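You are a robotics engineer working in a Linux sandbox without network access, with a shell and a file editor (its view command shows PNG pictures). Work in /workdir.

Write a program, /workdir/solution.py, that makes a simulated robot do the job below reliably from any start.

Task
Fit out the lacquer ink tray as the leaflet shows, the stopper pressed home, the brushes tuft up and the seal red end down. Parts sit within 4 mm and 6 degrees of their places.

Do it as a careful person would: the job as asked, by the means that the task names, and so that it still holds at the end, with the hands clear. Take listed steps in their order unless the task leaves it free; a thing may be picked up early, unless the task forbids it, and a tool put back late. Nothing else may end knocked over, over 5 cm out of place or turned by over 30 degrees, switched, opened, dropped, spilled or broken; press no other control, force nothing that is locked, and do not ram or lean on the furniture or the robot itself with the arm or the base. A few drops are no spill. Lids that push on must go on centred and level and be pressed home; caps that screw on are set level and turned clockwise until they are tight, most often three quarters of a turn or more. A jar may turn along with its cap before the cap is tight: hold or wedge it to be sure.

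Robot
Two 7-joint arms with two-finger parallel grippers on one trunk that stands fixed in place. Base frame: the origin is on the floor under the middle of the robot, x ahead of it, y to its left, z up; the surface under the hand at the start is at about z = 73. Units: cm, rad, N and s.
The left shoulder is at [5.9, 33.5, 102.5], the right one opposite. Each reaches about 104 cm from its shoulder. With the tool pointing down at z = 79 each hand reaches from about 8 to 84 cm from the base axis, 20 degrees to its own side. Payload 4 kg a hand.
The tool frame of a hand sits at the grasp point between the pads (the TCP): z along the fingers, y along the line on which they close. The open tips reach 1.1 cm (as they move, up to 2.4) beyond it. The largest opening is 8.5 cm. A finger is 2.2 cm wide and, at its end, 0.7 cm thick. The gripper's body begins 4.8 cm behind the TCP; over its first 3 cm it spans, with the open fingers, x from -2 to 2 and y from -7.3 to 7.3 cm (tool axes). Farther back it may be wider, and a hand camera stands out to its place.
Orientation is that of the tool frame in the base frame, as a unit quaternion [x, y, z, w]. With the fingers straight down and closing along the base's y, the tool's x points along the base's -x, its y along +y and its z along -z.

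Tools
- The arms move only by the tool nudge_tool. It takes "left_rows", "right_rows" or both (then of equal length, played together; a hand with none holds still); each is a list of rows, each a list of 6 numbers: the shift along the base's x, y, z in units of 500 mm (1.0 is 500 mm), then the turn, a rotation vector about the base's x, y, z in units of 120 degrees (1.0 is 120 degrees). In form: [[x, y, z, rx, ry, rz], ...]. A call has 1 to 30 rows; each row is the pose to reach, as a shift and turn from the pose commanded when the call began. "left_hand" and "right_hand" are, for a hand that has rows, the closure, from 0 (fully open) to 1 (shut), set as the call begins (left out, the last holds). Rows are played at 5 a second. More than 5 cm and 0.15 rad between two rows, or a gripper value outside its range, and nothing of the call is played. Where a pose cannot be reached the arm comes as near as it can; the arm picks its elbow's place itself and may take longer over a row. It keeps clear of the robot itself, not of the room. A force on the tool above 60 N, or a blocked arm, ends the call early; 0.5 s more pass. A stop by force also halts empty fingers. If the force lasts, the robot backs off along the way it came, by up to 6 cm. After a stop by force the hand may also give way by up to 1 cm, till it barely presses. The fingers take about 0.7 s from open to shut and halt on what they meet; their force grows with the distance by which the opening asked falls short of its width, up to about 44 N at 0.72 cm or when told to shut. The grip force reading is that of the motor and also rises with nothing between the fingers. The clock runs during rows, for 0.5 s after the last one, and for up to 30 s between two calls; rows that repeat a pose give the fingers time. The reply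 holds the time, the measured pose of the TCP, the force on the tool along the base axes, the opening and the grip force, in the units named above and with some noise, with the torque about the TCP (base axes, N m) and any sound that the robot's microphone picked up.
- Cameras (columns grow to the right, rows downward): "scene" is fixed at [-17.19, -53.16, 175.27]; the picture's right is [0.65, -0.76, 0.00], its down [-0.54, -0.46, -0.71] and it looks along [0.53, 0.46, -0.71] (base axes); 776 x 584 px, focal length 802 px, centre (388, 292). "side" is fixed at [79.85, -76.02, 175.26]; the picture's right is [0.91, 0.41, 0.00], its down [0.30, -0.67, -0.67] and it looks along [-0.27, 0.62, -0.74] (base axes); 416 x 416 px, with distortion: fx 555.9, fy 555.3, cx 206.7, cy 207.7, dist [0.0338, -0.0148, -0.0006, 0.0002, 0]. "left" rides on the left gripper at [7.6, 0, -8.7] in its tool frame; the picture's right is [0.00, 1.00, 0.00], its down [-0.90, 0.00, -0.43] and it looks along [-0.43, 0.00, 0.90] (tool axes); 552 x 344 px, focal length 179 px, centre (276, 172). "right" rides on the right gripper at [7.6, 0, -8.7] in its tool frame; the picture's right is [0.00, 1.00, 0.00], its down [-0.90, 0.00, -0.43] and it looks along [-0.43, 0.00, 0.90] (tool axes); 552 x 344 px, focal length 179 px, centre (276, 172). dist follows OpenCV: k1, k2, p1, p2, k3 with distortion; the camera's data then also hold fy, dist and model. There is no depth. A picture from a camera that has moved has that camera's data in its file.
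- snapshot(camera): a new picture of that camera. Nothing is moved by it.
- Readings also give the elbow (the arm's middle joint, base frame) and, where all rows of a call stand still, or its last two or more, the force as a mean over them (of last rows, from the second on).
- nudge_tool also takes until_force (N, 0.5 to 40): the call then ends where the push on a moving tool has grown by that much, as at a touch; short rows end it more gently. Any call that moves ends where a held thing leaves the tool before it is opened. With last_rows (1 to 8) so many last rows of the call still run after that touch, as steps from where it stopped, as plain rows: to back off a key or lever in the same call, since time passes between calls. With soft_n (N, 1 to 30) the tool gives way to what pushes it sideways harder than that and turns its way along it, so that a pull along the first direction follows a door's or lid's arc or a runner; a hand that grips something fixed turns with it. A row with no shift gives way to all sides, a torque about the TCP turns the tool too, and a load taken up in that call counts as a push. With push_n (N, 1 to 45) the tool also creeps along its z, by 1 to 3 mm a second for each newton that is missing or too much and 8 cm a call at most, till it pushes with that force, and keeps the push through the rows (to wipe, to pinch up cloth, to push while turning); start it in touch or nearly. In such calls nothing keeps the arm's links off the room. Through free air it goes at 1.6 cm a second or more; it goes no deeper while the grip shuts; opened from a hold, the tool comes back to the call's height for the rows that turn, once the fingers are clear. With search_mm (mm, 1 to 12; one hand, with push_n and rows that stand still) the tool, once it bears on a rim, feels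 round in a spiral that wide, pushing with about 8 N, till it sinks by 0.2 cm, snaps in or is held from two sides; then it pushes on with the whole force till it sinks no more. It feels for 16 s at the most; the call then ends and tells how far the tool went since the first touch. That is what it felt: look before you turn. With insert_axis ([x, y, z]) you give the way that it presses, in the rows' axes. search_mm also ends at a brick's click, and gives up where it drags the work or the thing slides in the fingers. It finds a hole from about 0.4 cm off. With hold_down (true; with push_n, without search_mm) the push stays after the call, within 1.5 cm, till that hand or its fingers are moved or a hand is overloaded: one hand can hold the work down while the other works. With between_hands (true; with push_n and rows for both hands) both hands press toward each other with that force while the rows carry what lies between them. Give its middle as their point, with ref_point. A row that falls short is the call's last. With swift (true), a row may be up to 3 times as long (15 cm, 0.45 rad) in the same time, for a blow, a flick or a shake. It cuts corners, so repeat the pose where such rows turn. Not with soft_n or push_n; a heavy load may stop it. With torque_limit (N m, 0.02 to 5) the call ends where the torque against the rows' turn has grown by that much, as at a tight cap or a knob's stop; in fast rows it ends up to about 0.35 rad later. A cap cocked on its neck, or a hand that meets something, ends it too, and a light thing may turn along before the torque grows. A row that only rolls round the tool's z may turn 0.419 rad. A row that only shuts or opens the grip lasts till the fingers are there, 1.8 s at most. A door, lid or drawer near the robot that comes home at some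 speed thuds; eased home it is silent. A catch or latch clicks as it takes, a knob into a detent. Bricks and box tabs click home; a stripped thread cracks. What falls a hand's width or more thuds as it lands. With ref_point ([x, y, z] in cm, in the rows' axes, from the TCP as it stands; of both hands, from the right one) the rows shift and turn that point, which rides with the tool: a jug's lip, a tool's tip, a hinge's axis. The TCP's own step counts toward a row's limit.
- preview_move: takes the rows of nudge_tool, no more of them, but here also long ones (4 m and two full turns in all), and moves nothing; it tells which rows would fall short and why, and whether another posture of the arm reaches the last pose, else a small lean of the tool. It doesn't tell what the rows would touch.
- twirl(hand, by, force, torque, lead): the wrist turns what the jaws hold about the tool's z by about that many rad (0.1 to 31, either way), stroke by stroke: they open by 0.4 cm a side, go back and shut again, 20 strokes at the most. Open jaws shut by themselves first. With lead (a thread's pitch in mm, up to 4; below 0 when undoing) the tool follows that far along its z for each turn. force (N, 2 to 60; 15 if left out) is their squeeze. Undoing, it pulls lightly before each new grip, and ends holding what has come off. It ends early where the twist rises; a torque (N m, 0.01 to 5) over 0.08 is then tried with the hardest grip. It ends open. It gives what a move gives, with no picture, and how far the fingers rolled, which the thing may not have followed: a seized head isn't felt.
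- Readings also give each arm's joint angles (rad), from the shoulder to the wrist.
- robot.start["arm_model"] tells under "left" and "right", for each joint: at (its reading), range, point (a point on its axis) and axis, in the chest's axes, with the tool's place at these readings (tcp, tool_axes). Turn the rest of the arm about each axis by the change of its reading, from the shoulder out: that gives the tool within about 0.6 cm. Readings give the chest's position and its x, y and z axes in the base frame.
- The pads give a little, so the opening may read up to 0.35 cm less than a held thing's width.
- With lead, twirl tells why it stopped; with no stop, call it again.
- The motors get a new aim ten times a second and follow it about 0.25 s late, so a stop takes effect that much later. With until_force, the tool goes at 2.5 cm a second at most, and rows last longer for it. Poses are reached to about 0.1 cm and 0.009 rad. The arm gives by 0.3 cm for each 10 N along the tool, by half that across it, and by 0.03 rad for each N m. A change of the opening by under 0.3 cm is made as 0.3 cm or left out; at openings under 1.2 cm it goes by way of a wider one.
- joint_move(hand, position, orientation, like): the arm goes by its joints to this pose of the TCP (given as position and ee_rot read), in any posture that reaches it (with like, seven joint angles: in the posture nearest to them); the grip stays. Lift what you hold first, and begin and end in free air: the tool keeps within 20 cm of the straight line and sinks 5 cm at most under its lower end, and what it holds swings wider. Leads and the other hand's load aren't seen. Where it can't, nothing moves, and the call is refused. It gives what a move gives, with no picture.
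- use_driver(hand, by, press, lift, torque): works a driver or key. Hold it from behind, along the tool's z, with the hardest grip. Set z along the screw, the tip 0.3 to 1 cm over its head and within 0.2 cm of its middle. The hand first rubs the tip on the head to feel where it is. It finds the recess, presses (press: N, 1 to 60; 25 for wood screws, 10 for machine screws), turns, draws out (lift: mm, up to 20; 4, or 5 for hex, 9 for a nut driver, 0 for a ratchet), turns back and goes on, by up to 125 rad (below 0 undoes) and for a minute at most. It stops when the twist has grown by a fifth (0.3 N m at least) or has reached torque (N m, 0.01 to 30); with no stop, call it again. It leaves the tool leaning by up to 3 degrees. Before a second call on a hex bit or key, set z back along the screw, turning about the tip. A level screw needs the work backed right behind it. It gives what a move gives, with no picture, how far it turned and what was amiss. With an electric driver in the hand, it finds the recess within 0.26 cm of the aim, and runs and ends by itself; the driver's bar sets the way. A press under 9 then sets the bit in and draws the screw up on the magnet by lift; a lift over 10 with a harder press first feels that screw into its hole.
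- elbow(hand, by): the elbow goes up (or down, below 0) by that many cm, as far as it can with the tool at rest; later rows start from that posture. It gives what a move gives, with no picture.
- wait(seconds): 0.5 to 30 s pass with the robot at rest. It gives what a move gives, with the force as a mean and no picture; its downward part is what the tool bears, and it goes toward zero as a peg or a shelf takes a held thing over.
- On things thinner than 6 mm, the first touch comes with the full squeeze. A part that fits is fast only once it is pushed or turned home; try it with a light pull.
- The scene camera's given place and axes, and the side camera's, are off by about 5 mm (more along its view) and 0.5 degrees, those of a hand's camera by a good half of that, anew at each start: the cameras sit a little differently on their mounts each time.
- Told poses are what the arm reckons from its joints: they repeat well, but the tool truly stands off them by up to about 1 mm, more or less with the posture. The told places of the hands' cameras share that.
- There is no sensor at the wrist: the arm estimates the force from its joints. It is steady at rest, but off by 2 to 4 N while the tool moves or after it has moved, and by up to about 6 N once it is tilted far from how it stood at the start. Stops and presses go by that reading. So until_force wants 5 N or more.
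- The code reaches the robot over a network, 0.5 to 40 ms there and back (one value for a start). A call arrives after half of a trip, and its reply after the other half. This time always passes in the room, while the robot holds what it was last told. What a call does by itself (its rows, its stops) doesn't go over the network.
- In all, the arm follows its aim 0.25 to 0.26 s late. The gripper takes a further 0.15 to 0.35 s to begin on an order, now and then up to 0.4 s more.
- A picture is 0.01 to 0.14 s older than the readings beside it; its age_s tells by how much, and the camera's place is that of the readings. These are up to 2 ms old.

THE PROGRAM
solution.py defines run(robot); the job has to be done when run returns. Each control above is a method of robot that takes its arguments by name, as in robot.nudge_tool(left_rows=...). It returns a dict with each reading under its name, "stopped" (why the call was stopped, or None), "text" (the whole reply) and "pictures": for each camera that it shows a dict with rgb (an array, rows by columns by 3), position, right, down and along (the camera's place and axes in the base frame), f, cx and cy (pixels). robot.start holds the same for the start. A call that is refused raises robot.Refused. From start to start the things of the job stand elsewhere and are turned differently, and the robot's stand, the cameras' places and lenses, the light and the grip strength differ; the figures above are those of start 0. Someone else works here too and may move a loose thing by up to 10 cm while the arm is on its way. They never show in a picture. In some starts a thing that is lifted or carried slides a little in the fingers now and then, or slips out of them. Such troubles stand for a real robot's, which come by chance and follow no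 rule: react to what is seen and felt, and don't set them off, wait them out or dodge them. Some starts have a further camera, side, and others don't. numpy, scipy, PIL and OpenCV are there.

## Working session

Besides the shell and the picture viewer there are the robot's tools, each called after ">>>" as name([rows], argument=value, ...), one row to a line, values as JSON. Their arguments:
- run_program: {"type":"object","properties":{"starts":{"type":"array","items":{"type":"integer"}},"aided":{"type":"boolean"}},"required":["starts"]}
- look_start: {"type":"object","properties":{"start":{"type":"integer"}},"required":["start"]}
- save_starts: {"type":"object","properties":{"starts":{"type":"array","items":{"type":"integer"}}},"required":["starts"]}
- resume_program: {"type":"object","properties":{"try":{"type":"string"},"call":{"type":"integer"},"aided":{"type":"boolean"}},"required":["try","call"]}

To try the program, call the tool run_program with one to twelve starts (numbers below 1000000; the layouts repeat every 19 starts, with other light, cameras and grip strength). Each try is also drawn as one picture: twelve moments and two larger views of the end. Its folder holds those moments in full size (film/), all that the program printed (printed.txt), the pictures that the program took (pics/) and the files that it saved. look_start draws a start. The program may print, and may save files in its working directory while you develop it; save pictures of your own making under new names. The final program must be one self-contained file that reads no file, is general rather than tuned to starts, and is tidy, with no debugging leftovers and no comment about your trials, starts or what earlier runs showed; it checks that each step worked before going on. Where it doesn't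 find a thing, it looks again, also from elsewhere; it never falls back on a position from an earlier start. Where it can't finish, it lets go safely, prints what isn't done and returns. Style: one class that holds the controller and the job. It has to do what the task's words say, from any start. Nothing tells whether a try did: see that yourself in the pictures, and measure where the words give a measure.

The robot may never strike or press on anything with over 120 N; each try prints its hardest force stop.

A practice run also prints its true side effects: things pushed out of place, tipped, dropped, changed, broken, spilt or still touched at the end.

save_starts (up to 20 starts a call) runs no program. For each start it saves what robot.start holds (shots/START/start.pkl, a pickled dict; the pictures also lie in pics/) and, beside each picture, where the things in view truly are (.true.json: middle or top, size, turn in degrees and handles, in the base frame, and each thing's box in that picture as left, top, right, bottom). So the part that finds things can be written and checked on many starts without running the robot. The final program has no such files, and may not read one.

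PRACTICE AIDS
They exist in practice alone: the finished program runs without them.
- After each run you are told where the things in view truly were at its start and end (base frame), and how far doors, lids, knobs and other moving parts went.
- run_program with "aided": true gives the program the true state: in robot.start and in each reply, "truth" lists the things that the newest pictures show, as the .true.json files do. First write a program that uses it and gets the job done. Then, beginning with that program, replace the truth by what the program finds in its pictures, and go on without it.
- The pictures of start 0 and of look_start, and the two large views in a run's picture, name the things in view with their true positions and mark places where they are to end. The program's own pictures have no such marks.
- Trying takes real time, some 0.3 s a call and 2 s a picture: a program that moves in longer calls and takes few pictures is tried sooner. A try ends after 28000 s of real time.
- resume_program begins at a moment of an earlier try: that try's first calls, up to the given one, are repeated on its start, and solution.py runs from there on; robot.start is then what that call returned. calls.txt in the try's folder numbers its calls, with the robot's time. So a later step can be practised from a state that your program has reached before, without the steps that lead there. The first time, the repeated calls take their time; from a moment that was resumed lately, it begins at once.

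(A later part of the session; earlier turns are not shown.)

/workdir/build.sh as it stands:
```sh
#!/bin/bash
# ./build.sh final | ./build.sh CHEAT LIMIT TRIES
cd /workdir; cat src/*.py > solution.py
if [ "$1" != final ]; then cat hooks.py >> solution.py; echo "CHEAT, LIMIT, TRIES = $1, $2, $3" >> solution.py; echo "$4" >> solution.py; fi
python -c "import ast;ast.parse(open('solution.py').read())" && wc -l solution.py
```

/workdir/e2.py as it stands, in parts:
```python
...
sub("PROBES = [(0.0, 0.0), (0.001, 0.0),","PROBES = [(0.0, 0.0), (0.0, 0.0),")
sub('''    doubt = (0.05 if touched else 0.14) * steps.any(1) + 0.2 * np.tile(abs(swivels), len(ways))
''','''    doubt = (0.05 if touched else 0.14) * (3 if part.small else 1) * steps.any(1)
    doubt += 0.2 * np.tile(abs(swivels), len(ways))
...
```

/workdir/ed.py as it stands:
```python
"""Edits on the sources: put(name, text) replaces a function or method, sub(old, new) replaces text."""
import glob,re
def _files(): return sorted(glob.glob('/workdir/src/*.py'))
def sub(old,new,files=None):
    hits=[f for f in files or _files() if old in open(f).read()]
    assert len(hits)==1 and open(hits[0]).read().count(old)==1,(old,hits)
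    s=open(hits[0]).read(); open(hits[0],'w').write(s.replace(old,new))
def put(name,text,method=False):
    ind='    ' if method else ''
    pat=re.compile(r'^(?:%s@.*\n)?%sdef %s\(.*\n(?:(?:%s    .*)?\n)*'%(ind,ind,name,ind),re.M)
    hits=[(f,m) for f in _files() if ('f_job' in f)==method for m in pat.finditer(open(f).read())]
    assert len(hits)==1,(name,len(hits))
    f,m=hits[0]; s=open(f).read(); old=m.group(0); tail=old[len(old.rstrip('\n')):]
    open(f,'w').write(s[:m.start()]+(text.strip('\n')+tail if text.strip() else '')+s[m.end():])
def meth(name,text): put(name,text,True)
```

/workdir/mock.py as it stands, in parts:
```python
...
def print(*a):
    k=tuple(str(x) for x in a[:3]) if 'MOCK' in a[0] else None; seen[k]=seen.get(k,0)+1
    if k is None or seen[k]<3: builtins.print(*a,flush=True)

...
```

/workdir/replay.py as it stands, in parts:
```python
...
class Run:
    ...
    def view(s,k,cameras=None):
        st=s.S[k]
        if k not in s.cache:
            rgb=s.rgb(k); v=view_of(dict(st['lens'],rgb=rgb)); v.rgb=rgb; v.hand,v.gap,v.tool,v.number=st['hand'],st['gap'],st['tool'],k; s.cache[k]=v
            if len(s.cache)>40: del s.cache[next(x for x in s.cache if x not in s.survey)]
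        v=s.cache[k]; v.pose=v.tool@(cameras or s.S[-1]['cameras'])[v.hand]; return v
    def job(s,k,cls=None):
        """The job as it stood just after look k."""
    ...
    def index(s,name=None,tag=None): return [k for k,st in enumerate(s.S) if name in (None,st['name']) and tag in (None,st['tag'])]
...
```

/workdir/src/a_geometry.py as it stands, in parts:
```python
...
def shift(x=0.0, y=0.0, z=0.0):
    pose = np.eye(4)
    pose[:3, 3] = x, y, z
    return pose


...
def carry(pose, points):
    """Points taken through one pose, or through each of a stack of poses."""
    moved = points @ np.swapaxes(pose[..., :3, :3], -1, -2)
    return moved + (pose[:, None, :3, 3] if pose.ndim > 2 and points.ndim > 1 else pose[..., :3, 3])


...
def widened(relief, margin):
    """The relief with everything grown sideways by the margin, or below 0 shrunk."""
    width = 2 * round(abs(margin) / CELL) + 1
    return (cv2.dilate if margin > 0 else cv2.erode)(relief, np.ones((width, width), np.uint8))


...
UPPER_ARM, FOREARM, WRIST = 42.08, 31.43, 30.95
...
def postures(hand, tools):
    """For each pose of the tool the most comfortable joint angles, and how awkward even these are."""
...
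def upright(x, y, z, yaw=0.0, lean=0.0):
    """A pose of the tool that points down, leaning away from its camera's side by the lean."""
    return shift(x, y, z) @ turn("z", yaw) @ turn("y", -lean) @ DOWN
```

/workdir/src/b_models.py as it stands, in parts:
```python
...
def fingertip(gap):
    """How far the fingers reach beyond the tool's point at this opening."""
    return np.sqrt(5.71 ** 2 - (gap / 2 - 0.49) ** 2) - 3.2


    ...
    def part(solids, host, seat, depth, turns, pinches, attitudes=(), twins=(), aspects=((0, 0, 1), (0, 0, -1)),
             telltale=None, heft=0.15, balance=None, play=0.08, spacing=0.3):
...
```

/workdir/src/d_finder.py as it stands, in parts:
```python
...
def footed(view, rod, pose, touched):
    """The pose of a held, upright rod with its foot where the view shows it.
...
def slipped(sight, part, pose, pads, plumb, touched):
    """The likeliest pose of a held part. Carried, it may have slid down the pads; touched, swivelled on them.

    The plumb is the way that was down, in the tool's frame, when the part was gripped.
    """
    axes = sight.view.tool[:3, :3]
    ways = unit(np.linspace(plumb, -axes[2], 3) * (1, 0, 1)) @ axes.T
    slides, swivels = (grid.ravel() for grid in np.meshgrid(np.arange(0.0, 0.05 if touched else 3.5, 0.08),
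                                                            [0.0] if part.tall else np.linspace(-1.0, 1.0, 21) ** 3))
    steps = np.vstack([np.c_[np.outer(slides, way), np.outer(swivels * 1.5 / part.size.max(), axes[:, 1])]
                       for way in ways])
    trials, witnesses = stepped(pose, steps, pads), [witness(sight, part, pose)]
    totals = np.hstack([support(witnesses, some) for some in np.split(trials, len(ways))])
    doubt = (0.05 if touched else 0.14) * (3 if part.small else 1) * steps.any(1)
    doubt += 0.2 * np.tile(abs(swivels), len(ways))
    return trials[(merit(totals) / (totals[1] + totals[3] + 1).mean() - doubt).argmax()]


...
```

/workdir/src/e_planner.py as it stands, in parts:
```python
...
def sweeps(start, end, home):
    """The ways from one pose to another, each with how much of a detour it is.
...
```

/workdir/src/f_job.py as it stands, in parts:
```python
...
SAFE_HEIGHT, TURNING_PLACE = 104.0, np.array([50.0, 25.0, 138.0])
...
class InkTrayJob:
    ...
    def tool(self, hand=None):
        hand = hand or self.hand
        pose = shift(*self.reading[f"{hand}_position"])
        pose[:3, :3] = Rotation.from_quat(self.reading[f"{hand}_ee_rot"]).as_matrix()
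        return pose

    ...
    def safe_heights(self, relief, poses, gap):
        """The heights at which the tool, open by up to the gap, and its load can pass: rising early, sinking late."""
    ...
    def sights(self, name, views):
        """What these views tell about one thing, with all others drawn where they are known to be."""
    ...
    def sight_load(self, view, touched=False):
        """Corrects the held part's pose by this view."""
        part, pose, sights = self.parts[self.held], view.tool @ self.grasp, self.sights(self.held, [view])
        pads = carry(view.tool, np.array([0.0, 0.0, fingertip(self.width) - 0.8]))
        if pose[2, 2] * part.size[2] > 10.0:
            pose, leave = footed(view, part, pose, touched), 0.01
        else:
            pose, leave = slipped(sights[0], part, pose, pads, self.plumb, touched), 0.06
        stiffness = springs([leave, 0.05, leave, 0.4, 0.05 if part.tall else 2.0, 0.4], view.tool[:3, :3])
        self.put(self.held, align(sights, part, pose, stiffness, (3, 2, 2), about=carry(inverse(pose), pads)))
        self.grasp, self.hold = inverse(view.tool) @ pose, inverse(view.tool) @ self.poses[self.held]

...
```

View /workdir/v/a.png

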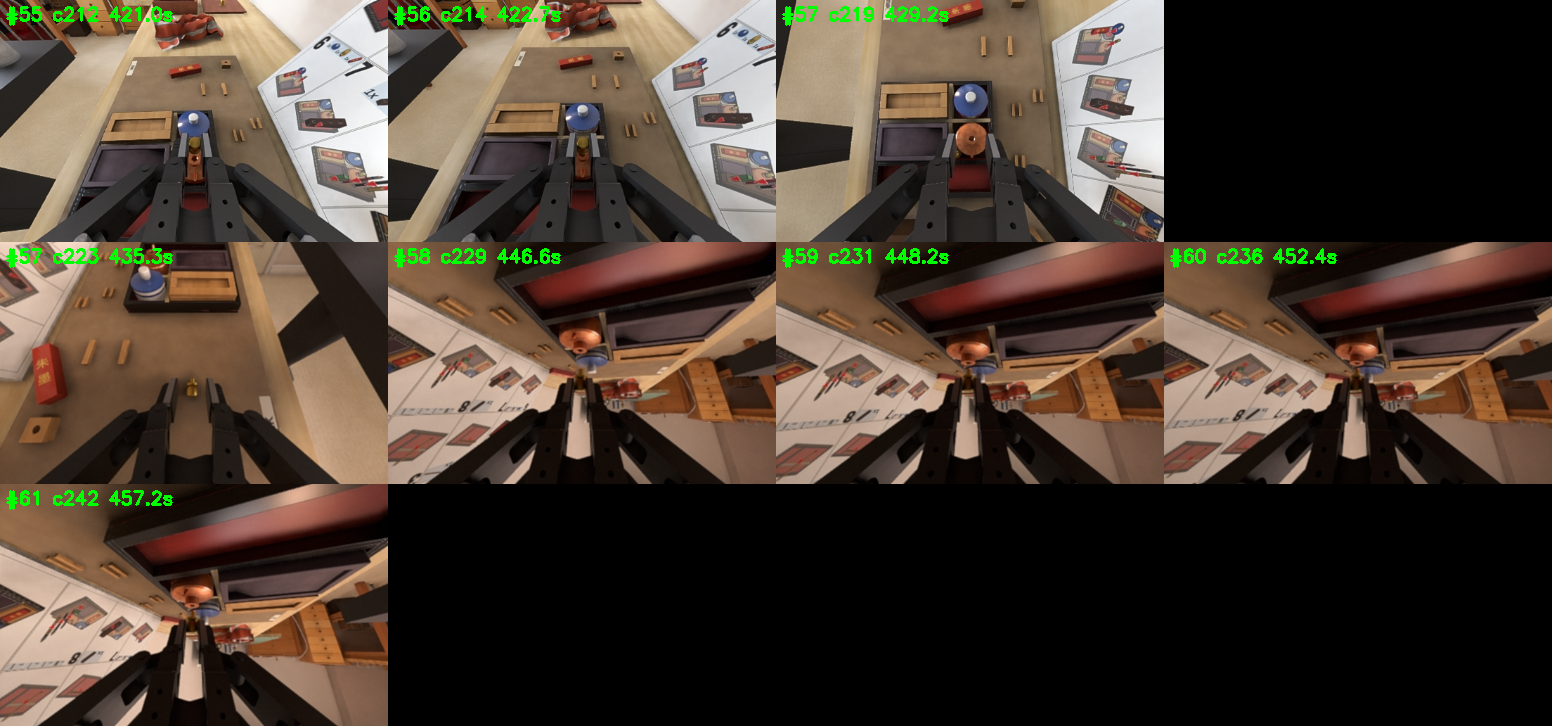

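```bash
cd /workdir && cat > e4.py <<'E'
from ed import *
sub('''    doubt = (0.05 if touched else 0.14) * (3 if part.small else 1) * steps.any(1)
    doubt += 0.2 * np.tile(abs(swivels), len(ways))
''','''    doubt = (0.05 if touched else 0.14) * steps.any(1) + 0.2 * np.tile(abs(swivels), len(ways))
''')
sub('''        """Corrects the held part's pose by this view."""''','''        """Corrects the held part's pose by this view. Too little shows of a small part to tell that it has slid."""''')
sub('''        pads = carry(view.tool, np.array([0.0, 0.0, fingertip(self.width) - 0.8]))
        if pose[2, 2] * part.size[2] > 10.0:
            pose, leave = footed(view, part, pose, touched), 0.01
        else:
            pose, leave = slipped(sights[0], part, pose, pads, self.plumb, touched), 0.06
''','''        pads, leave = carry(view.tool, np.array([0.0, 0.0, fingertip(self.width) - 0.8])), 0.06
        if pose[2, 2] * part.size[2] > 10.0:
            pose, leave = footed(view, part, pose, touched), 0.01
        elif not part.small:
            pose = slipped(sights[0], part, pose, pads, self.plumb, touched)
''')
E
python e4.py; ./build.sh False 2200 8
cat > t_sw.py <<'E'
from replay import *
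np.set_printoptions(precision=2,suppress=True,linewidth=200)
r=Run('038_start170'); k=r.index('stopper','peek')[0]; j=r.job(k); name='stopper'
plan=j.plan(name)
print(plan.hand,plan.cost,plan.tool[:3,3],plan.tool[:3,2],plan.target[:3,3],'lift',[(h,round(float(postures(plan.hand,shift(z=h)@plan.tool)[1]),1)) for h in range(0,25,3)])
goal=shift(z=3)@plan.tool; print(postures('left',goal))
relief=widened(j.relief(),1.8); j.hand='left'
wrist=TURNING_PLACE
for start in (upright(50,46,100,-150),shift(*wrist) @ shift(*WRIST * goal[:3, 2] - goal[:3, 3]) @ goal):
  for poses,righted,detour in sweeps(start,goal,np.array([45.,20,0])):
    poses[:,2,3]=j.safe_heights(relief,poses,3.1)
    a,c=postures('left',poses[np.r_[0:400:14,-1]])
    print(righted,'%.2f'%detour,'maxstep %.2f'%abs(np.diff(a,axis=0)).max(),abs(np.diff(a,axis=0)).max(0).argmax(),'zend %.0f'%poses[-1,2,3], ''.join('x' if x==np.inf else str(min(9,int(x))) for x in c))
E
./py t_sw.py
```

```text
2295 solution.py
left 5.748245392840126 [43.95 12.48 76.11] [ 0.2   0.57 -0.8 ] [61.8   1.25 77.16] lift [(0, 0.8), (3, 0.8), (6, 0.7), (9, 0.6), (12, 0.5), (15, 0.5), (18, 0.4), (21, 0.3), (24, 0.2)]
(array([ 1.02,  0.87,  0.23,  1.69,  0.46,  0.98, -2.85]), np.float64(0.7928440943859598))
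0 0.06 maxstep 0.34 2 zend 80 000000000000000000000000000000
0 0.46 maxstep 0.34 2 zend 80 000000000000000000000000000000
1 0.06 maxstep 0.29 2 zend 80 000000000000000000000000000000
1 0.46 maxstep 0.29 2 zend 80 000000000000000000000000000000
0 0.26 maxstep 5.73 6 zend 80 000000000000000000000000000000
0 0.66 maxstep 5.73 6 zend 80 000000000000000000000000000000
1 0.26 maxstep 5.68 6 zend 80 000000000000000000000000000000
1 0.66 maxstep 5.69 6 zend 80 000000000000000000000000000000
0 0.00 maxstep 0.33 2 zend 80 000000000000000000000000000000
0 0.40 maxstep 0.34 2 zend 80 000000000000000000000000000000
1 0.00 maxstep 0.30 2 zend 80 000000000000000000000000000000
1 0.40 maxstep 0.31 2 zend 80 000000000000000000000000000000
0 0.31 maxstep 5.73 6 zend 80 000000000000000000000000000000
0 0.71 maxstep 5.72 6 zend 80 000000000000000000000000000000
1 0.31 maxstep 5.73 6 zend 80 000000000000000000000000000000
1 0.71 maxstep 5.73 6 zend 80 000000000000000000000000000000
```

```bash
cd /workdir; ls; cat build.sh; wc -l src/*.py; cat evs.sh; cat lg.sh
```

```text
build.sh
colours.pkl
dev.py
e1.py
e2.py
e3.py
e4.py
ebony.pkl
ed.py
ends.py
evs.sh
exp_base.py
exp_tip.py
final_031.py
final_033.py
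final_037.py
hooks.py
lg.sh
means.pkl
mock.py
mont.py
mounts.pkl
o1.txt
o2.txt
old
pics
pics.py
py
replay.py
resume.py
rows.pkl
runs
seat2.pkl
shots
solution.py
src
src_bak_017
src_bak_022
src_bak_025
src_bak_026
src_bak_031
src_bak_036
start0
t1.py
t2.py
t_128.py
t_alias.py
t_alias2.py
t_b.py
t_bias.py
t_bundle.py
t_c.py
t_c2.py
t_cal.py
t_cal2.py
t_drop.py
t_ebony.py
t_end.py
t_ev.py
t_find.py
t_fing.py
t_fing2.py
t_foot.py
t_gain.py
t_gap.py
t_load.py
t_load0.py
t_lying.py
t_mem.py
t_moves.py
t_notch.py
t_plan.py
t_prep.py
t_route.py
t_route2.py
t_same.py
t_search.py
t_seat.py
t_seat2.py
t_seated.py
t_seaterr.py
t_seed.py
t_seedprep.py
t_sens.py
t_shove.py
t_slips.py
t_snap.py
t_st.py
t_st2.py
t_st3.py
t_st4.py
t_st5.py
t_sunk.py
t_survey.py
t_survey2.py
t_sw.py
t_tmp.py
t_trace.py
t_track.py
t_tray.py
t_wall.py
t_well.py
t_well2.py
t_well3.py
t_well4.py
t_well_prep.py
t_wire.py
t_wire2.py
t_wire3.py
truth.py
util.py
v
well3.pkl
wire.pkl
wire2.pkl
#!/bin/bash
# ./build.sh final | ./build.sh CHEAT LIMIT TRIES
cd /workdir; cat src/*.py > solution.py
if [ "$1" != final ]; then cat hooks.py >> solution.py; echo "CHEAT, LIMIT, TRIES = $1, $2, $3" >> solution.py; echo "$4" >> solution.py; fi
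python -c "import ast;ast.parse(open('solution.py').read())" && wc -l solution.py
   302 src/a_geometry.py
   235 src/b_models.py
   157 src/c_vision.py
   380 src/d_finder.py
   120 src/e_planner.py
   941 src/f_job.py
  2135 total
#!/bin/bash
for d in /workdir/runs/$1; do echo "== $(basename $d) $(tail -n2 $d/printed.txt | head -1 | cut -c1-80)"; grep -v -E "slid|no sweep|sound|search .* 0$|on purpose" $d/events.txt | sed -E 's/ +/ /g; s/the fingers cannot take it where it lies/NOTAKE/; s/(DROP [a-z ]*) \[.*/\1/; s/ (brush|divider)//g; s/the .* is not to be found/LOST/; s/it slipped from the fingers/SLIP/' | cut -c1-70 | paste -sd'|'; done
#!/bin/bash
# lg.sh run from to [grep -v pattern]
awk -v a=$2 -v b=$3 '$1>=a && $1<=b' /workdir/runs/$1/log.txt | grep -v -E "${4:-travel|look }" | sed -E 's/ +/ /g; s/\[ /[/g; s/the force on the tool changed by as much as a/FORCE/; s/ \[\]$//; s/\{.until_force.: ([0-9]+).0\}/u\1/; s/ T \[[^]]*\]//' | cut -c1-${W:-150}
```

```bash
cd /workdir; cat src/f_job.py | head -420
```

```text
# ------------------------------------------------------------------------------------- the job

# The leaflet's order. A name that comes again stands for a second look at that part.
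STEPS = ["short divider", "long divider", "long divider", "inkstone", "rest", "pot", "dropper", "lid", "stopper",
         "dropper", "ink stick", "stand", "bamboo brush", "black brush", "red brush", "seal",
         "inkstone", "lid", "dropper", "stopper", "ink stick", "bamboo brush", "black brush", "red brush", "seal"]
HOVER, GRAZE, LOOK_GAP, PASSING_GAP, SHOVE_LEAD = 3.0, 0.16, 5.0, 2.6, 1.3
SAFE_HEIGHT, TURNING_PLACE = 104.0, np.array([50.0, 25.0, 138.0])
PRESS_FORCE, SIDEWAYS_GIVE, SEARCH_TRIALS, STOUT, LOW_VIEW = 48.0, 0.012, 28, 6.0, 58.0
PROBES = [(0.0, 0.0), (0.0, 0.0), (-0.1, 0.0), (0.1, 0.0), (0.0, 0.1), (0.0, -0.1), (-0.2, 0.0), (0.2, 0.0),
          (-0.3, 0.0), (0.3, 0.0), (-0.42, 0.0), (0.42, 0.0)]


class InkTrayJob:
    """Drives the robot, keeps track of where everything is, and works through the leaflet.

    A step that goes wrong raises RuntimeError; the hand then lets go safely and the step begins anew.
    """

    def __init__(self, robot):
        self.robot, self.reading = robot, robot.start
        self.parts = kit()
        self.cameras = {hand: inverse(self.tool(hand)) @ view_of(robot.start["pictures"][hand]).pose for hand in SIDE}
        self.board_colours = {hand: np.array(BOARD_COLOUR) for hand in SIDE}
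        self.views, self.survey_views, self.count = [], [], 0
        self.poses, self.since, self.missing, self.staged, self.done = {}, {}, set(), set(), set()
        self.board, self.fixed = None, [box((-50.0, 150.0), (-100.0, 100.0), (0.0, TABLE_HEIGHT + BOARD), "board")]
        self.ground = self.base = relief_of(self.fixed)
        self.hand, self.handicaps = "right", dict.fromkeys(SIDE, 0.0)
        self.held = self.width = self.grasp = self.hold = self.plumb = None
        self.snapped = False

    # ---- moving

    def tool(self, hand=None):
        hand = hand or self.hand
        pose = shift(*self.reading[f"{hand}_position"])
        pose[:3, :3] = Rotation.from_quat(self.reading[f"{hand}_ee_rot"]).as_matrix()
        return pose

    def at(self, pose, distance, rotation):
        """Whether the tool is within this distance and rotation of a pose."""
        return (abs(difference(self.tool(), pose)) < np.repeat([distance, rotation], 3)).all()

    def gap(self, hand=None):
        return self.reading[f"{hand or self.hand}_finger_gap"]

    def force(self):
        return np.array(self.reading[f"{self.hand}_force"])

    def command(self, control, **arguments):
        """Calls a control of the robot and makes sure that a held part is still there."""
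        try:
            self.reading = getattr(self.robot, control)(**arguments)
        except self.robot.Refused as refusal:
            raise RuntimeError(f"the robot refused a move: {refusal}") from refusal
        self.snapped |= "snap" in str(self.reading.get("heard"))
        if self.held:
            self.put(self.held, self.tool() @ self.hold)
            if self.gap() < self.width - 0.35 or "left the tool" in (self.reading["stopped"] or ""):
                self.missing.add(self.held)
                self.held = None
                raise RuntimeError("it slipped from the fingers")

    def play(self, poses, gap=None, **options):
        """Takes the working hand through these poses. Returns whether something stopped it."""
        if gap is not None:
            options[f"{self.hand}_hand"] = float(np.clip(1 - gap / FULL_GAP, 0, 1))
        origin = self.tool()
        while len(poses):
            steps = np.array([difference(origin, pose) for pose in poses[:30]])
            count = int(np.cumprod(np.linalg.norm(steps[:, 3:], axis=1) < 2.8).sum())
            self.command("nudge_tool", **{f"{self.hand}_rows": (steps[:count] / ROW_UNITS).tolist()}, **options)
            if self.reading["stopped"]:
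                return True
            origin, poses = poses[count - 1], poses[count:]
        return False

    def glide(self, goal, pace=1.5, **options):
        """Moves the tool straight to a pose. Returns whether something stopped it."""
        return self.play(paced(straight(self.tool(), goal), pace), **options)

    def trim(self, goal, slack):
        """Moves the tool to a nearby pose, until its tips or the foot of its load are within about the slack."""
        points = gripper_points(round(self.gap(), 1))[0]
        if self.held:
            corners = self.parts[self.held].corners
            points = carry(self.hold, corners[corners[:, 2] < 0.2])
        for allowed in slack * np.linspace(0.7, 1.4, 8):
            errors = (carry(self.tool(), points) - carry(goal, points)) * (1.0, 1.0, 0.3)
            if np.linalg.norm(errors, axis=1).max() < allowed or self.glide(goal, until_force=9.0):
                break

    def grip(self, gap):
        self.play([self.tool()] * 2, gap)

    def route(self, goal, gap=None):
        """The best way across to a pose above all things, as closely spaced poses, if the arm can follow one."""
        start, joints = self.tool(), np.array(self.reading[f"{self.hand}_joint angles"])
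        routes, relief = [], widened(self.relief(), 1.8)
        for poses, righted, detour in sweeps(start, goal, np.array([45.0, 20.0 * SIDE[self.hand], 0.0])):
            poses[:, 2, 3] = self.safe_heights(relief, poses, max(self.gap(), gap or 0))
            angles, cost = postures(self.hand, poses[np.r_[0:400:14, -1]])
            if abs(np.diff(angles, axis=0)).max() < 0.9 and abs(angles[0, 6] - joints[6]) < 2.0:
                routes.append((cost[1:-1].max() + detour + righted * (3.0 if self.held else 0.3), poses))
        cost, poses = min(routes, key=lambda route: route[0], default=(np.inf, None))
        return poses if cost < np.inf else None

    def sweep_to(self, goal, gap=None):
        """Takes the tool straight up, across, and straight down to a pose. Returns whether it got there."""
        poses, pace = self.route(goal, gap), 3.5 if self.held else 4.5
        if poses is None:
            return False
        if self.tool()[2, 3] < poses[0, 2, 3] - 0.3:
            self.glide(poses[0], pace)
            poses = np.vstack([straight(self.tool(), poses[14]), poses[15:]])
        rows = paced(poses, pace)
        if goal[2, 3] < poses[-1, 2, 3] - 0.3:
            rows += [poses[-1], *paced(straight(poses[-1], goal), 2.5)]
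        self.play(rows[:-1] + [goal], gap)
        return self.at(goal, 0.5, 0.04)

    def travel(self, goal, gap=None):
        """Brings the tool to a pose. Where rows do not lead there, the arm's joints first turn it high up."""
        if self.sweep_to(goal, gap):
            return
        wrist = TURNING_PLACE * (1.0, SIDE[self.hand], 1.0)
        before, after = (shift(*wrist) @ shift(*WRIST * pose[:3, 2] - pose[:3, 3]) @ pose
                         for pose in (self.tool(), goal))
        if not self.sweep_to(before):
            self.glide(shift(z=max(SAFE_HEIGHT - self.tool()[2, 3], 0.0)) @ self.tool(), 3.5)
        self.command("joint_move", hand=self.hand, position=after[:3, 3].tolist(),
                     orientation=Rotation.from_matrix(after[:3, :3]).as_quat().tolist(),
                     like=postures(self.hand, after)[0].tolist())
        if not self.sweep_to(goal, gap):
            self.handicaps[self.hand] += 1.5
            raise RuntimeError("the arm does not get there")

    def safe_heights(self, relief, poses, gap):
        """The heights at which the tool, open by up to the gap, and its load can pass: rising early, sinking late."""
        points = np.vstack([each for opening in (0.0, gap / 2, gap) for each in gripper_points(round(opening, 1))[1:]])
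        if self.held:
            points = np.vstack([points, carry(self.hold, self.parts[self.held].edges.points[::3])])
        some = np.r_[0:len(poses):6, len(poses) - 1]
        needed = poses[some, 2, 3] - headroom(relief, carry(np.float32(poses[some]), points)) + 1.2
        way = np.r_[0, np.linalg.norm(np.diff(poses[:, :2, 3], axis=0), axis=1).cumsum()]
        ramps = needed - 0.6 * np.maximum(abs(way[:, None] - way[some]) - 6.0, 0)
        return np.maximum(ramps.max(1), poses[:, 2, 3])

    def use(self, hand):
        """Makes this hand the working one, with the other out of its way."""
        if hand != self.hand:
            self.park()
            self.hand = hand

    def park(self):
        self.visit(upright(50.0, 46.0 * SIDE[self.hand], 100.0), spread=180)

    def visit(self, goal, gap=None, spread=30):
        """Travels to a pose, turned by up to the spread or leaning forward where that suits the arm."""
        turns = np.array([(yaw, lean) for yaw in range(-spread, spread + 1, 10) for lean in (0, 10, 20, 30)])
        goals = stepped(goal, [difference(np.eye(4), turn("y", -lean) @ turn("z", yaw)) for yaw, lean in turns])
        self.travel(goals[(self.discomfort(self.hand, goals) + ((turns / (spread, 30)) ** 2).sum(1) / 2).argmin()], gap)

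    def discomfort(self, hand, tools):
        """How awkward each pose of the tool is for this arm, coming from where it stands."""
        lean = np.degrees(np.arccos(np.clip(-tools[..., 2, 2], -1, 1)))
        wrists = tools[..., :3, 3] - WRIST * tools[..., :3, 2]
        usable = ((lean < MAX_LEAN) & (np.minimum(tools[..., 1, 3] * SIDE[hand], wrists[..., 1] * SIDE[hand]) > -22)
                  & (np.hypot(wrists[..., 0], wrists[..., 1]) > 26))
        result = np.full(lean.shape, np.inf)
        if usable.any():
            angles, cost = postures(hand, tools[usable])
            travel = 0.1 * abs(angles[:, 6] - self.reading[f"{hand}_joint angles"][6]) + 0.4 * (hand != self.hand)
            result[usable] = cost + travel + 0.5 * (lean[usable] / 45) ** 2 + self.handicaps[hand]
        return result

    def choose(self, tools, cost):
        """The best of these poses of the tool for either hand; that hand becomes the working one."""
        above = shift(z=12.0) @ tools
        costs = np.array([cost + self.discomfort(hand, tools) + 2 * np.isinf(self.discomfort(hand, above))
                          for hand in SIDE])
        if costs.min() == np.inf:
            raise RuntimeError("no hand gets near it")
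        hand, index = np.unravel_index(costs.argmin(), costs.shape)
        self.use(list(SIDE)[hand])
        return tools[index]

    # ---- knowing what is where

    def look(self, hand=None):
        """Takes a picture with a hand's camera, by default that of the working hand."""
        hand = hand or self.hand
        view = view_of(self.robot.snapshot(camera=hand)["pictures"][hand])
        view.hand, view.gap, view.tool, view.number = hand, self.gap(hand), self.tool(hand), self.count
        view.pose = view.tool @ self.cameras[hand]
        self.count += 1
        if self.held:
            self.since[self.held] = view.number
        else:
            self.views = self.views[-9:] + [view]
        return view

    def lay_board(self, pose):
        """Notes the board's pose, and the heights of all that is fixed."""
        self.board, self.fixed = pose, placed(pose, ground_solids() + fixture_solids())
        self.ground = relief_of(self.fixed + placed(pose, [CLUTTER]))
        self.base = relief_of(placed(pose, ground_solids() + [RACK_BASE]))

    def riders(self, name):
        """All that is seated in a thing, directly or not."""
        seated = [other for other in self.done if self.parts[other].host == name]
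        return seated + [rider for other in seated for rider in self.riders(other)]

    def put(self, name, pose):
        """Notes a thing's pose; what is seated in it goes along."""
        for rider in self.riders(name):
            self.poses[rider] = pose @ inverse(self.poses[name]) @ self.poses[rider]
        self.poses[name] = pose

    def model(self, name):
        """What a thing looks like; one that has gone missing has taken along what is seated in it."""
        part = self.parts[name]
        solids = [solid for rider in self.riders(name)
                  for solid in placed(inverse(self.poses[name]) @ self.poses[rider], self.parts[rider].solids)]
        if name not in self.missing or not solids:
            return part
        return SimpleNamespace(**{**vars(part), **vars(model_of(part.solids + solids, 0.7))})

    def relief(self, without=None):
        """The heights of everything but what is held, and one more thing."""
        omitted = {other for name in (without, self.held) if name for other in (name, *self.riders(name))}
        return relief_of([solid for name, pose in self.poses.items() if name not in omitted
                          for solid in placed(pose, self.parts[name].solids)], self.ground)

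    def floors(self, name):
        """The lowest and the highest surface on which the thing might lie."""
        part = self.parts[name]
        if name == "tray":
            return self.base, self.base
        solids = placed(self.poses["tray"], self.parts["tray"].solids[:1]) + ([] if "brush" in name else self.fixed)
        if part.host in self.done:
            solids += placed(self.seat(name), [block(*part.size[:2] + 0.8, (-1.0, 0.0), "other")])
        return widened(relief_of(solids, self.base), -0.3), widened(self.relief(without=name), 0.2)

    def sights(self, name, views):
        """What these views tell about one thing, with all others drawn where they are known to be."""
        sights, model = [], self.model(name)
        lost = self.missing.difference(self.riders(name))
        omitted = {name}.union(lost, *map(self.riders, lost))
        for view in views:
            gripper = gripper_solids(view.gap)[:9] + ([FINGER_SHADE] if view.gap < 1.25 else [])
            scene = {"gripper": (view.tool, gripper), len(self.fixed): (np.eye(4), self.fixed)}
            scene.update({other: (pose, self.parts[other].solids) for other, pose in self.poses.items()
                          if other not in omitted and self.since[other] <= view.number})
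            for key, (pose, solids) in scene.items():
                relative = inverse(view.pose) @ pose
                if key not in view.layers or (abs(view.layers[key][0] - relative) > (0.003, 0.003, 0.003, 0.08)).any():
                    view.layers[key] = relative, render(view, placed(pose, solids))
            sights.append(sight_of(view, [view.layers[key][1] for key in scene], model, self.board_colours[view.hand]))
        return sights

    def recent(self, name):
        """The views taken since the thing last moved, the newest last."""
        views = {view.number: view for view in self.survey_views + self.views}
        return [views[number] for number in sorted(views) if number >= self.since.get(name, 0)]

    def find(self, name, views, area, count=10):
        """Searches an area in these views for a thing. Returns its likeliest pose and the support for that."""
        part, sights, floors = self.model(name), self.sights(name, views), self.floors(name)
        grounds, trials = [floors[0]], []
        if name in self.missing and self.done:
            grounds.append(plain(self.board[2, 3] + CONTENTS))
        for ground, attitude in itertools.product(grounds, part.attitudes):
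            spin = len(part.symmetries) > 4 and abs(attitude[2, 2]) > 0.9
            yaws = [0] if spin else np.arange(0, 360, 6 if part.size.max() > 12 else 12)
            yaws = np.arange(-132, -45, 6) if name == "tray" else yaws
            trials += seeds(sights, part, [turn("z", yaw) @ laid(part, attitude) for yaw in yaws], ground, area,
                            count // 2 if trials else count)

        def promise(pose):
            totals = judge(clearest(sights, part, pose, 4), part, pose)
            usual = abs(abs(pose[2, 2]) - abs(part.attitudes[0][2, 2])) < 0.1
            level = np.allclose(levelled(part, pose), pose, atol=0.01)
            return merit(totals) / (totals[1] + totals[3] + 20) ** 0.75 * (0.7 + 0.15 * usual + 0.15 * level)

        trials = [polish(clearest(sights, part, pose, 2), part, pose, leeway(part, 0.7), floors, True, 3)
                  for pose in trials]
        best = max((settle(clearest(sights, part, pose, 4), part, pose, 0.4, floors)
                    for pose in sorted(trials, key=promise)[-(count + 2) // 3:]), key=promise)
        return best, judge(clearest(sights, part, best, 4), part, best)

    def overlook(self, hand, yaw=0.0):
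        """Looks down on this hand's half of the board from four places."""
        self.use(hand)
        views = []
        for outward, ahead in ((28, 0), (28, 15), (12, 15), (10, 0)):
            self.visit(self.board @ upright(-SIDE[hand] * outward, ahead, 24.0, 90 + yaw), FULL_GAP)
            views.append(self.look())
        return views

    def find_tray(self):
        """Finds the tray from where the hands stand, or else from further places."""
        views, places = [self.look(hand) for hand in SIDE], [(45.0, -12.0), (65.0, -5.0), (55.0, -30.0)]
        while True:
            pose, totals = self.find("tray", views, ((25, 85), (-35, 35)))
            if quality(totals) > SEEN:
                return flat(pose, TABLE_HEIGHT + BOARD)
            if not places:
                raise RuntimeError("the tray is not to be seen")
            self.use("left")
            self.use("right")
            self.visit(upright(*places.pop(0), 102.0))
            views.append(self.look())

    def correct_camera(self, views):
        """Learns the working camera's true place and its colours from these views of the board."""
        self.cameras[self.hand] = calibrate(views, self.cameras[self.hand])
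        for view in views:
            view.pose = view.tool @ self.cameras[self.hand]
        self.board_colours[self.hand] = PIXEL_STEP * np.median(np.vstack(
            [sight.view.colours[::2, ::2][sight.expected == 1] for sight in self.sights("tray", views)]), 0)
        for view in views:
            view.light = view.best = None

    def discover(self, names):
        """Finds these parts in turn in the survey's views. Returns how much of the pictures they explain together."""
        self.poses = {name: pose for name, pose in self.poses.items() if name not in names}
        self.missing.difference_update(names)
        explained = 0.0
        for name in names:
            self.poses[name], totals = self.find(name, self.survey_views, self.board_area())
            self.since[name], explained = 0, explained + merit(totals)
            if quality(totals) < GLIMPSED:
                self.missing.add(name)
        return explained

    def survey(self):
        """Finds the tray, corrects both cameras, and finds all the parts. One divider can pass for the other."""
        self.poses["tray"], self.since["tray"] = self.find_tray(), 0
        self.lay_board(self.poses["tray"])
        for hand in SIDE:
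            views = self.overlook(hand)
            self.visit(self.board @ upright(0.0, -3.0, 12.0, 90 + 170 * SIDE[hand]))
            views.append(self.look())
            self.correct_camera(views)
            self.survey_views += views
        pose = settle(self.sights("tray", self.survey_views), self.parts["tray"], self.board, 0.5, self.floors("tray"))
        self.poses["tray"] = flat(pose, self.board[2, 3])
        self.lay_board(self.poses["tray"])
        self.discover(list(self.parts)[1:])
        self.discover(max(itertools.permutations(("short divider", "long divider")), key=self.discover))
        for name in sorted(self.missing):
            self.locate(name)

    def board_area(self):
        return around(carry(self.board, np.array([2.5, 4.0, 0.0])), 22.0, 38.0)

    def peek(self, name, earlier=(), wide=False):
        """Looks at a thing, or widely at the ground round it, from a telling side unlike the earlier views."""
        part, pose, relief = self.parts[name], self.poses[name], self.relief(without=name)
        if wide:
            pose = shift(z=self.board[2, 3] - carry(pose, part.middle)[2]) @ pose
        target, aspects = carry(pose, part.middle), pose[:3, :3] @ part.aspects.T
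        options = [(yaw, rise, lean, stretch) for yaw in range(0, 360, 15) for rise in (25, 40, 55, 70)
                   for lean in (0, 20, 40) if -30 < 65 - rise - lean < 16 for stretch in (1.0, 1.25, 1.6, 2.0, 2.6)]
        tools = np.array([upright(0, 0, 0, yaw, lean) for yaw, _, lean, _ in options])
        ways = np.array([-(turn("z", yaw) @ turn("y", rise))[:3, 0] for yaw, rise, _, _ in options])
        stretches = np.array(options)[:, 3]
        eyes = ways * stretches[:, None] * (22.0 if wide else max(9.0, 0.75 * part.size.max()))
        tools[:, :3, 3] = target + eyes - carry(tools, self.cameras["left"][:3, 3])
        cost = 3 * np.log(stretches) - (4 * ways[:, 2] if wide else 3 * (ways @ aspects).max(1))
        local = carry(inverse(tools @ self.cameras["left"]) @ pose, part.edges.points[::7])
        cost += 8 * ((abs(local[..., :2] / local[..., 2:] - (0.0, -0.3)) > (1.3, 0.6)).any(-1)).mean(-1)
        cost += sum(2 * (ways @ unit(view.pose[:3, 3] - target)) ** 6 for view in earlier)
        cost += 4 * (headroom(widened(relief, 0.3), target + np.linspace(0.1, 1, 30)[:, None] * eyes[:, None]) < 0)
        points = carry(np.float32(tools), np.vstack(gripper_points(LOOK_GAP)[1:]))
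        cost[headroom(widened(self.relief(), 1.5), points) < (6.0 if wide else 1.5)] = np.inf
        self.travel(self.choose(tools, cost), LOOK_GAP)
        return self.look()

    def nearest(self, name, count):
        """The sights of the newest view and of the nearest other ones that were taken since a thing last moved."""
        *older, newest = self.recent(name)
        middle = carry(self.poses[name], self.parts[name].middle)
        older = [view for view in older if angle(middle - view.pose[:3, 3], view.pose[:3, 2]) < 42]
        older.sort(key=lambda view: np.linalg.norm(middle - view.pose[:3, 3]))
        return self.sights(name, [newest, *older[:count - 1]])

    def track(self, name):
        """Fits a thing anew with the newest view. Returns whether that shows it, at its place or moved from it."""
        part, pose, floors, sights = self.parts[name], self.poses[name], self.floors(name), self.nearest(name, 3)
        found, _ = self.find(name, [sights[0].view], around(carry(pose, part.middle), 11.0, 11.0), 3)
        guesses = [pose, found] if 0.4 < apart(part, pose, found) < 1.5 else [pose]
        if part.small:
            spot = shift(*carry(pose, part.middle)[:2], pose[2, 3])
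            guesses += [spot @ turn("z", yaw) @ laid(part, part.attitudes[0]) for yaw in range(0, 360, 45)]
            guesses += [spot @ laid(part, attitude) for attitude in part.attitudes[1:]]
        guesses = [polish(sights, part, each, leeway(part, 0.3), floors, True, 4) for each in guesses]
        pose = settle(sights, part, fittest(sights, part, guesses), 0.3, floors)
        seen = fittest(sights[:1], part, [settle(sights[:1], part, pose, 0.5, floors), found])
        nudged = align(sights[:1], part, pose, springs([0.1] * 3 + [0.5] * 3))
        joint, alone = (judge(sights[:1], part, each) for each in (nudged, seen))
        if not (borne_out(joint) or borne_out(alone)):
            return False
        if (quality(alone) > quality(joint) + 0.15 or not borne_out(joint)) and apart(part, pose, seen) > 0.3:
            pose, self.since[name] = seen, sights[0].view.number
        twins = (pose @ np.array([np.eye(4), *part.twins])[:, None] @ part.symmetries).reshape(-1, 4, 4)
        self.put(name, twins[(twins * self.poses[name])[:, :3, :3].sum((1, 2)).argmax()])
        return True

    def search(self, name, earlier_searches):
        """Looks for a missing thing: at first round its last place, then all over the board from changing sides."""
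        self.since[name] = max(self.since[name], self.count - 1)
        if not earlier_searches:
            self.peek(name, [self.peek(name, wide=True)], wide=True)
            area = around(carry(self.poses[name], self.parts[name].middle), 14.0, 14.0)
            pose, totals = self.find(name, self.recent(name), area, SEARCH_TRIALS)
```

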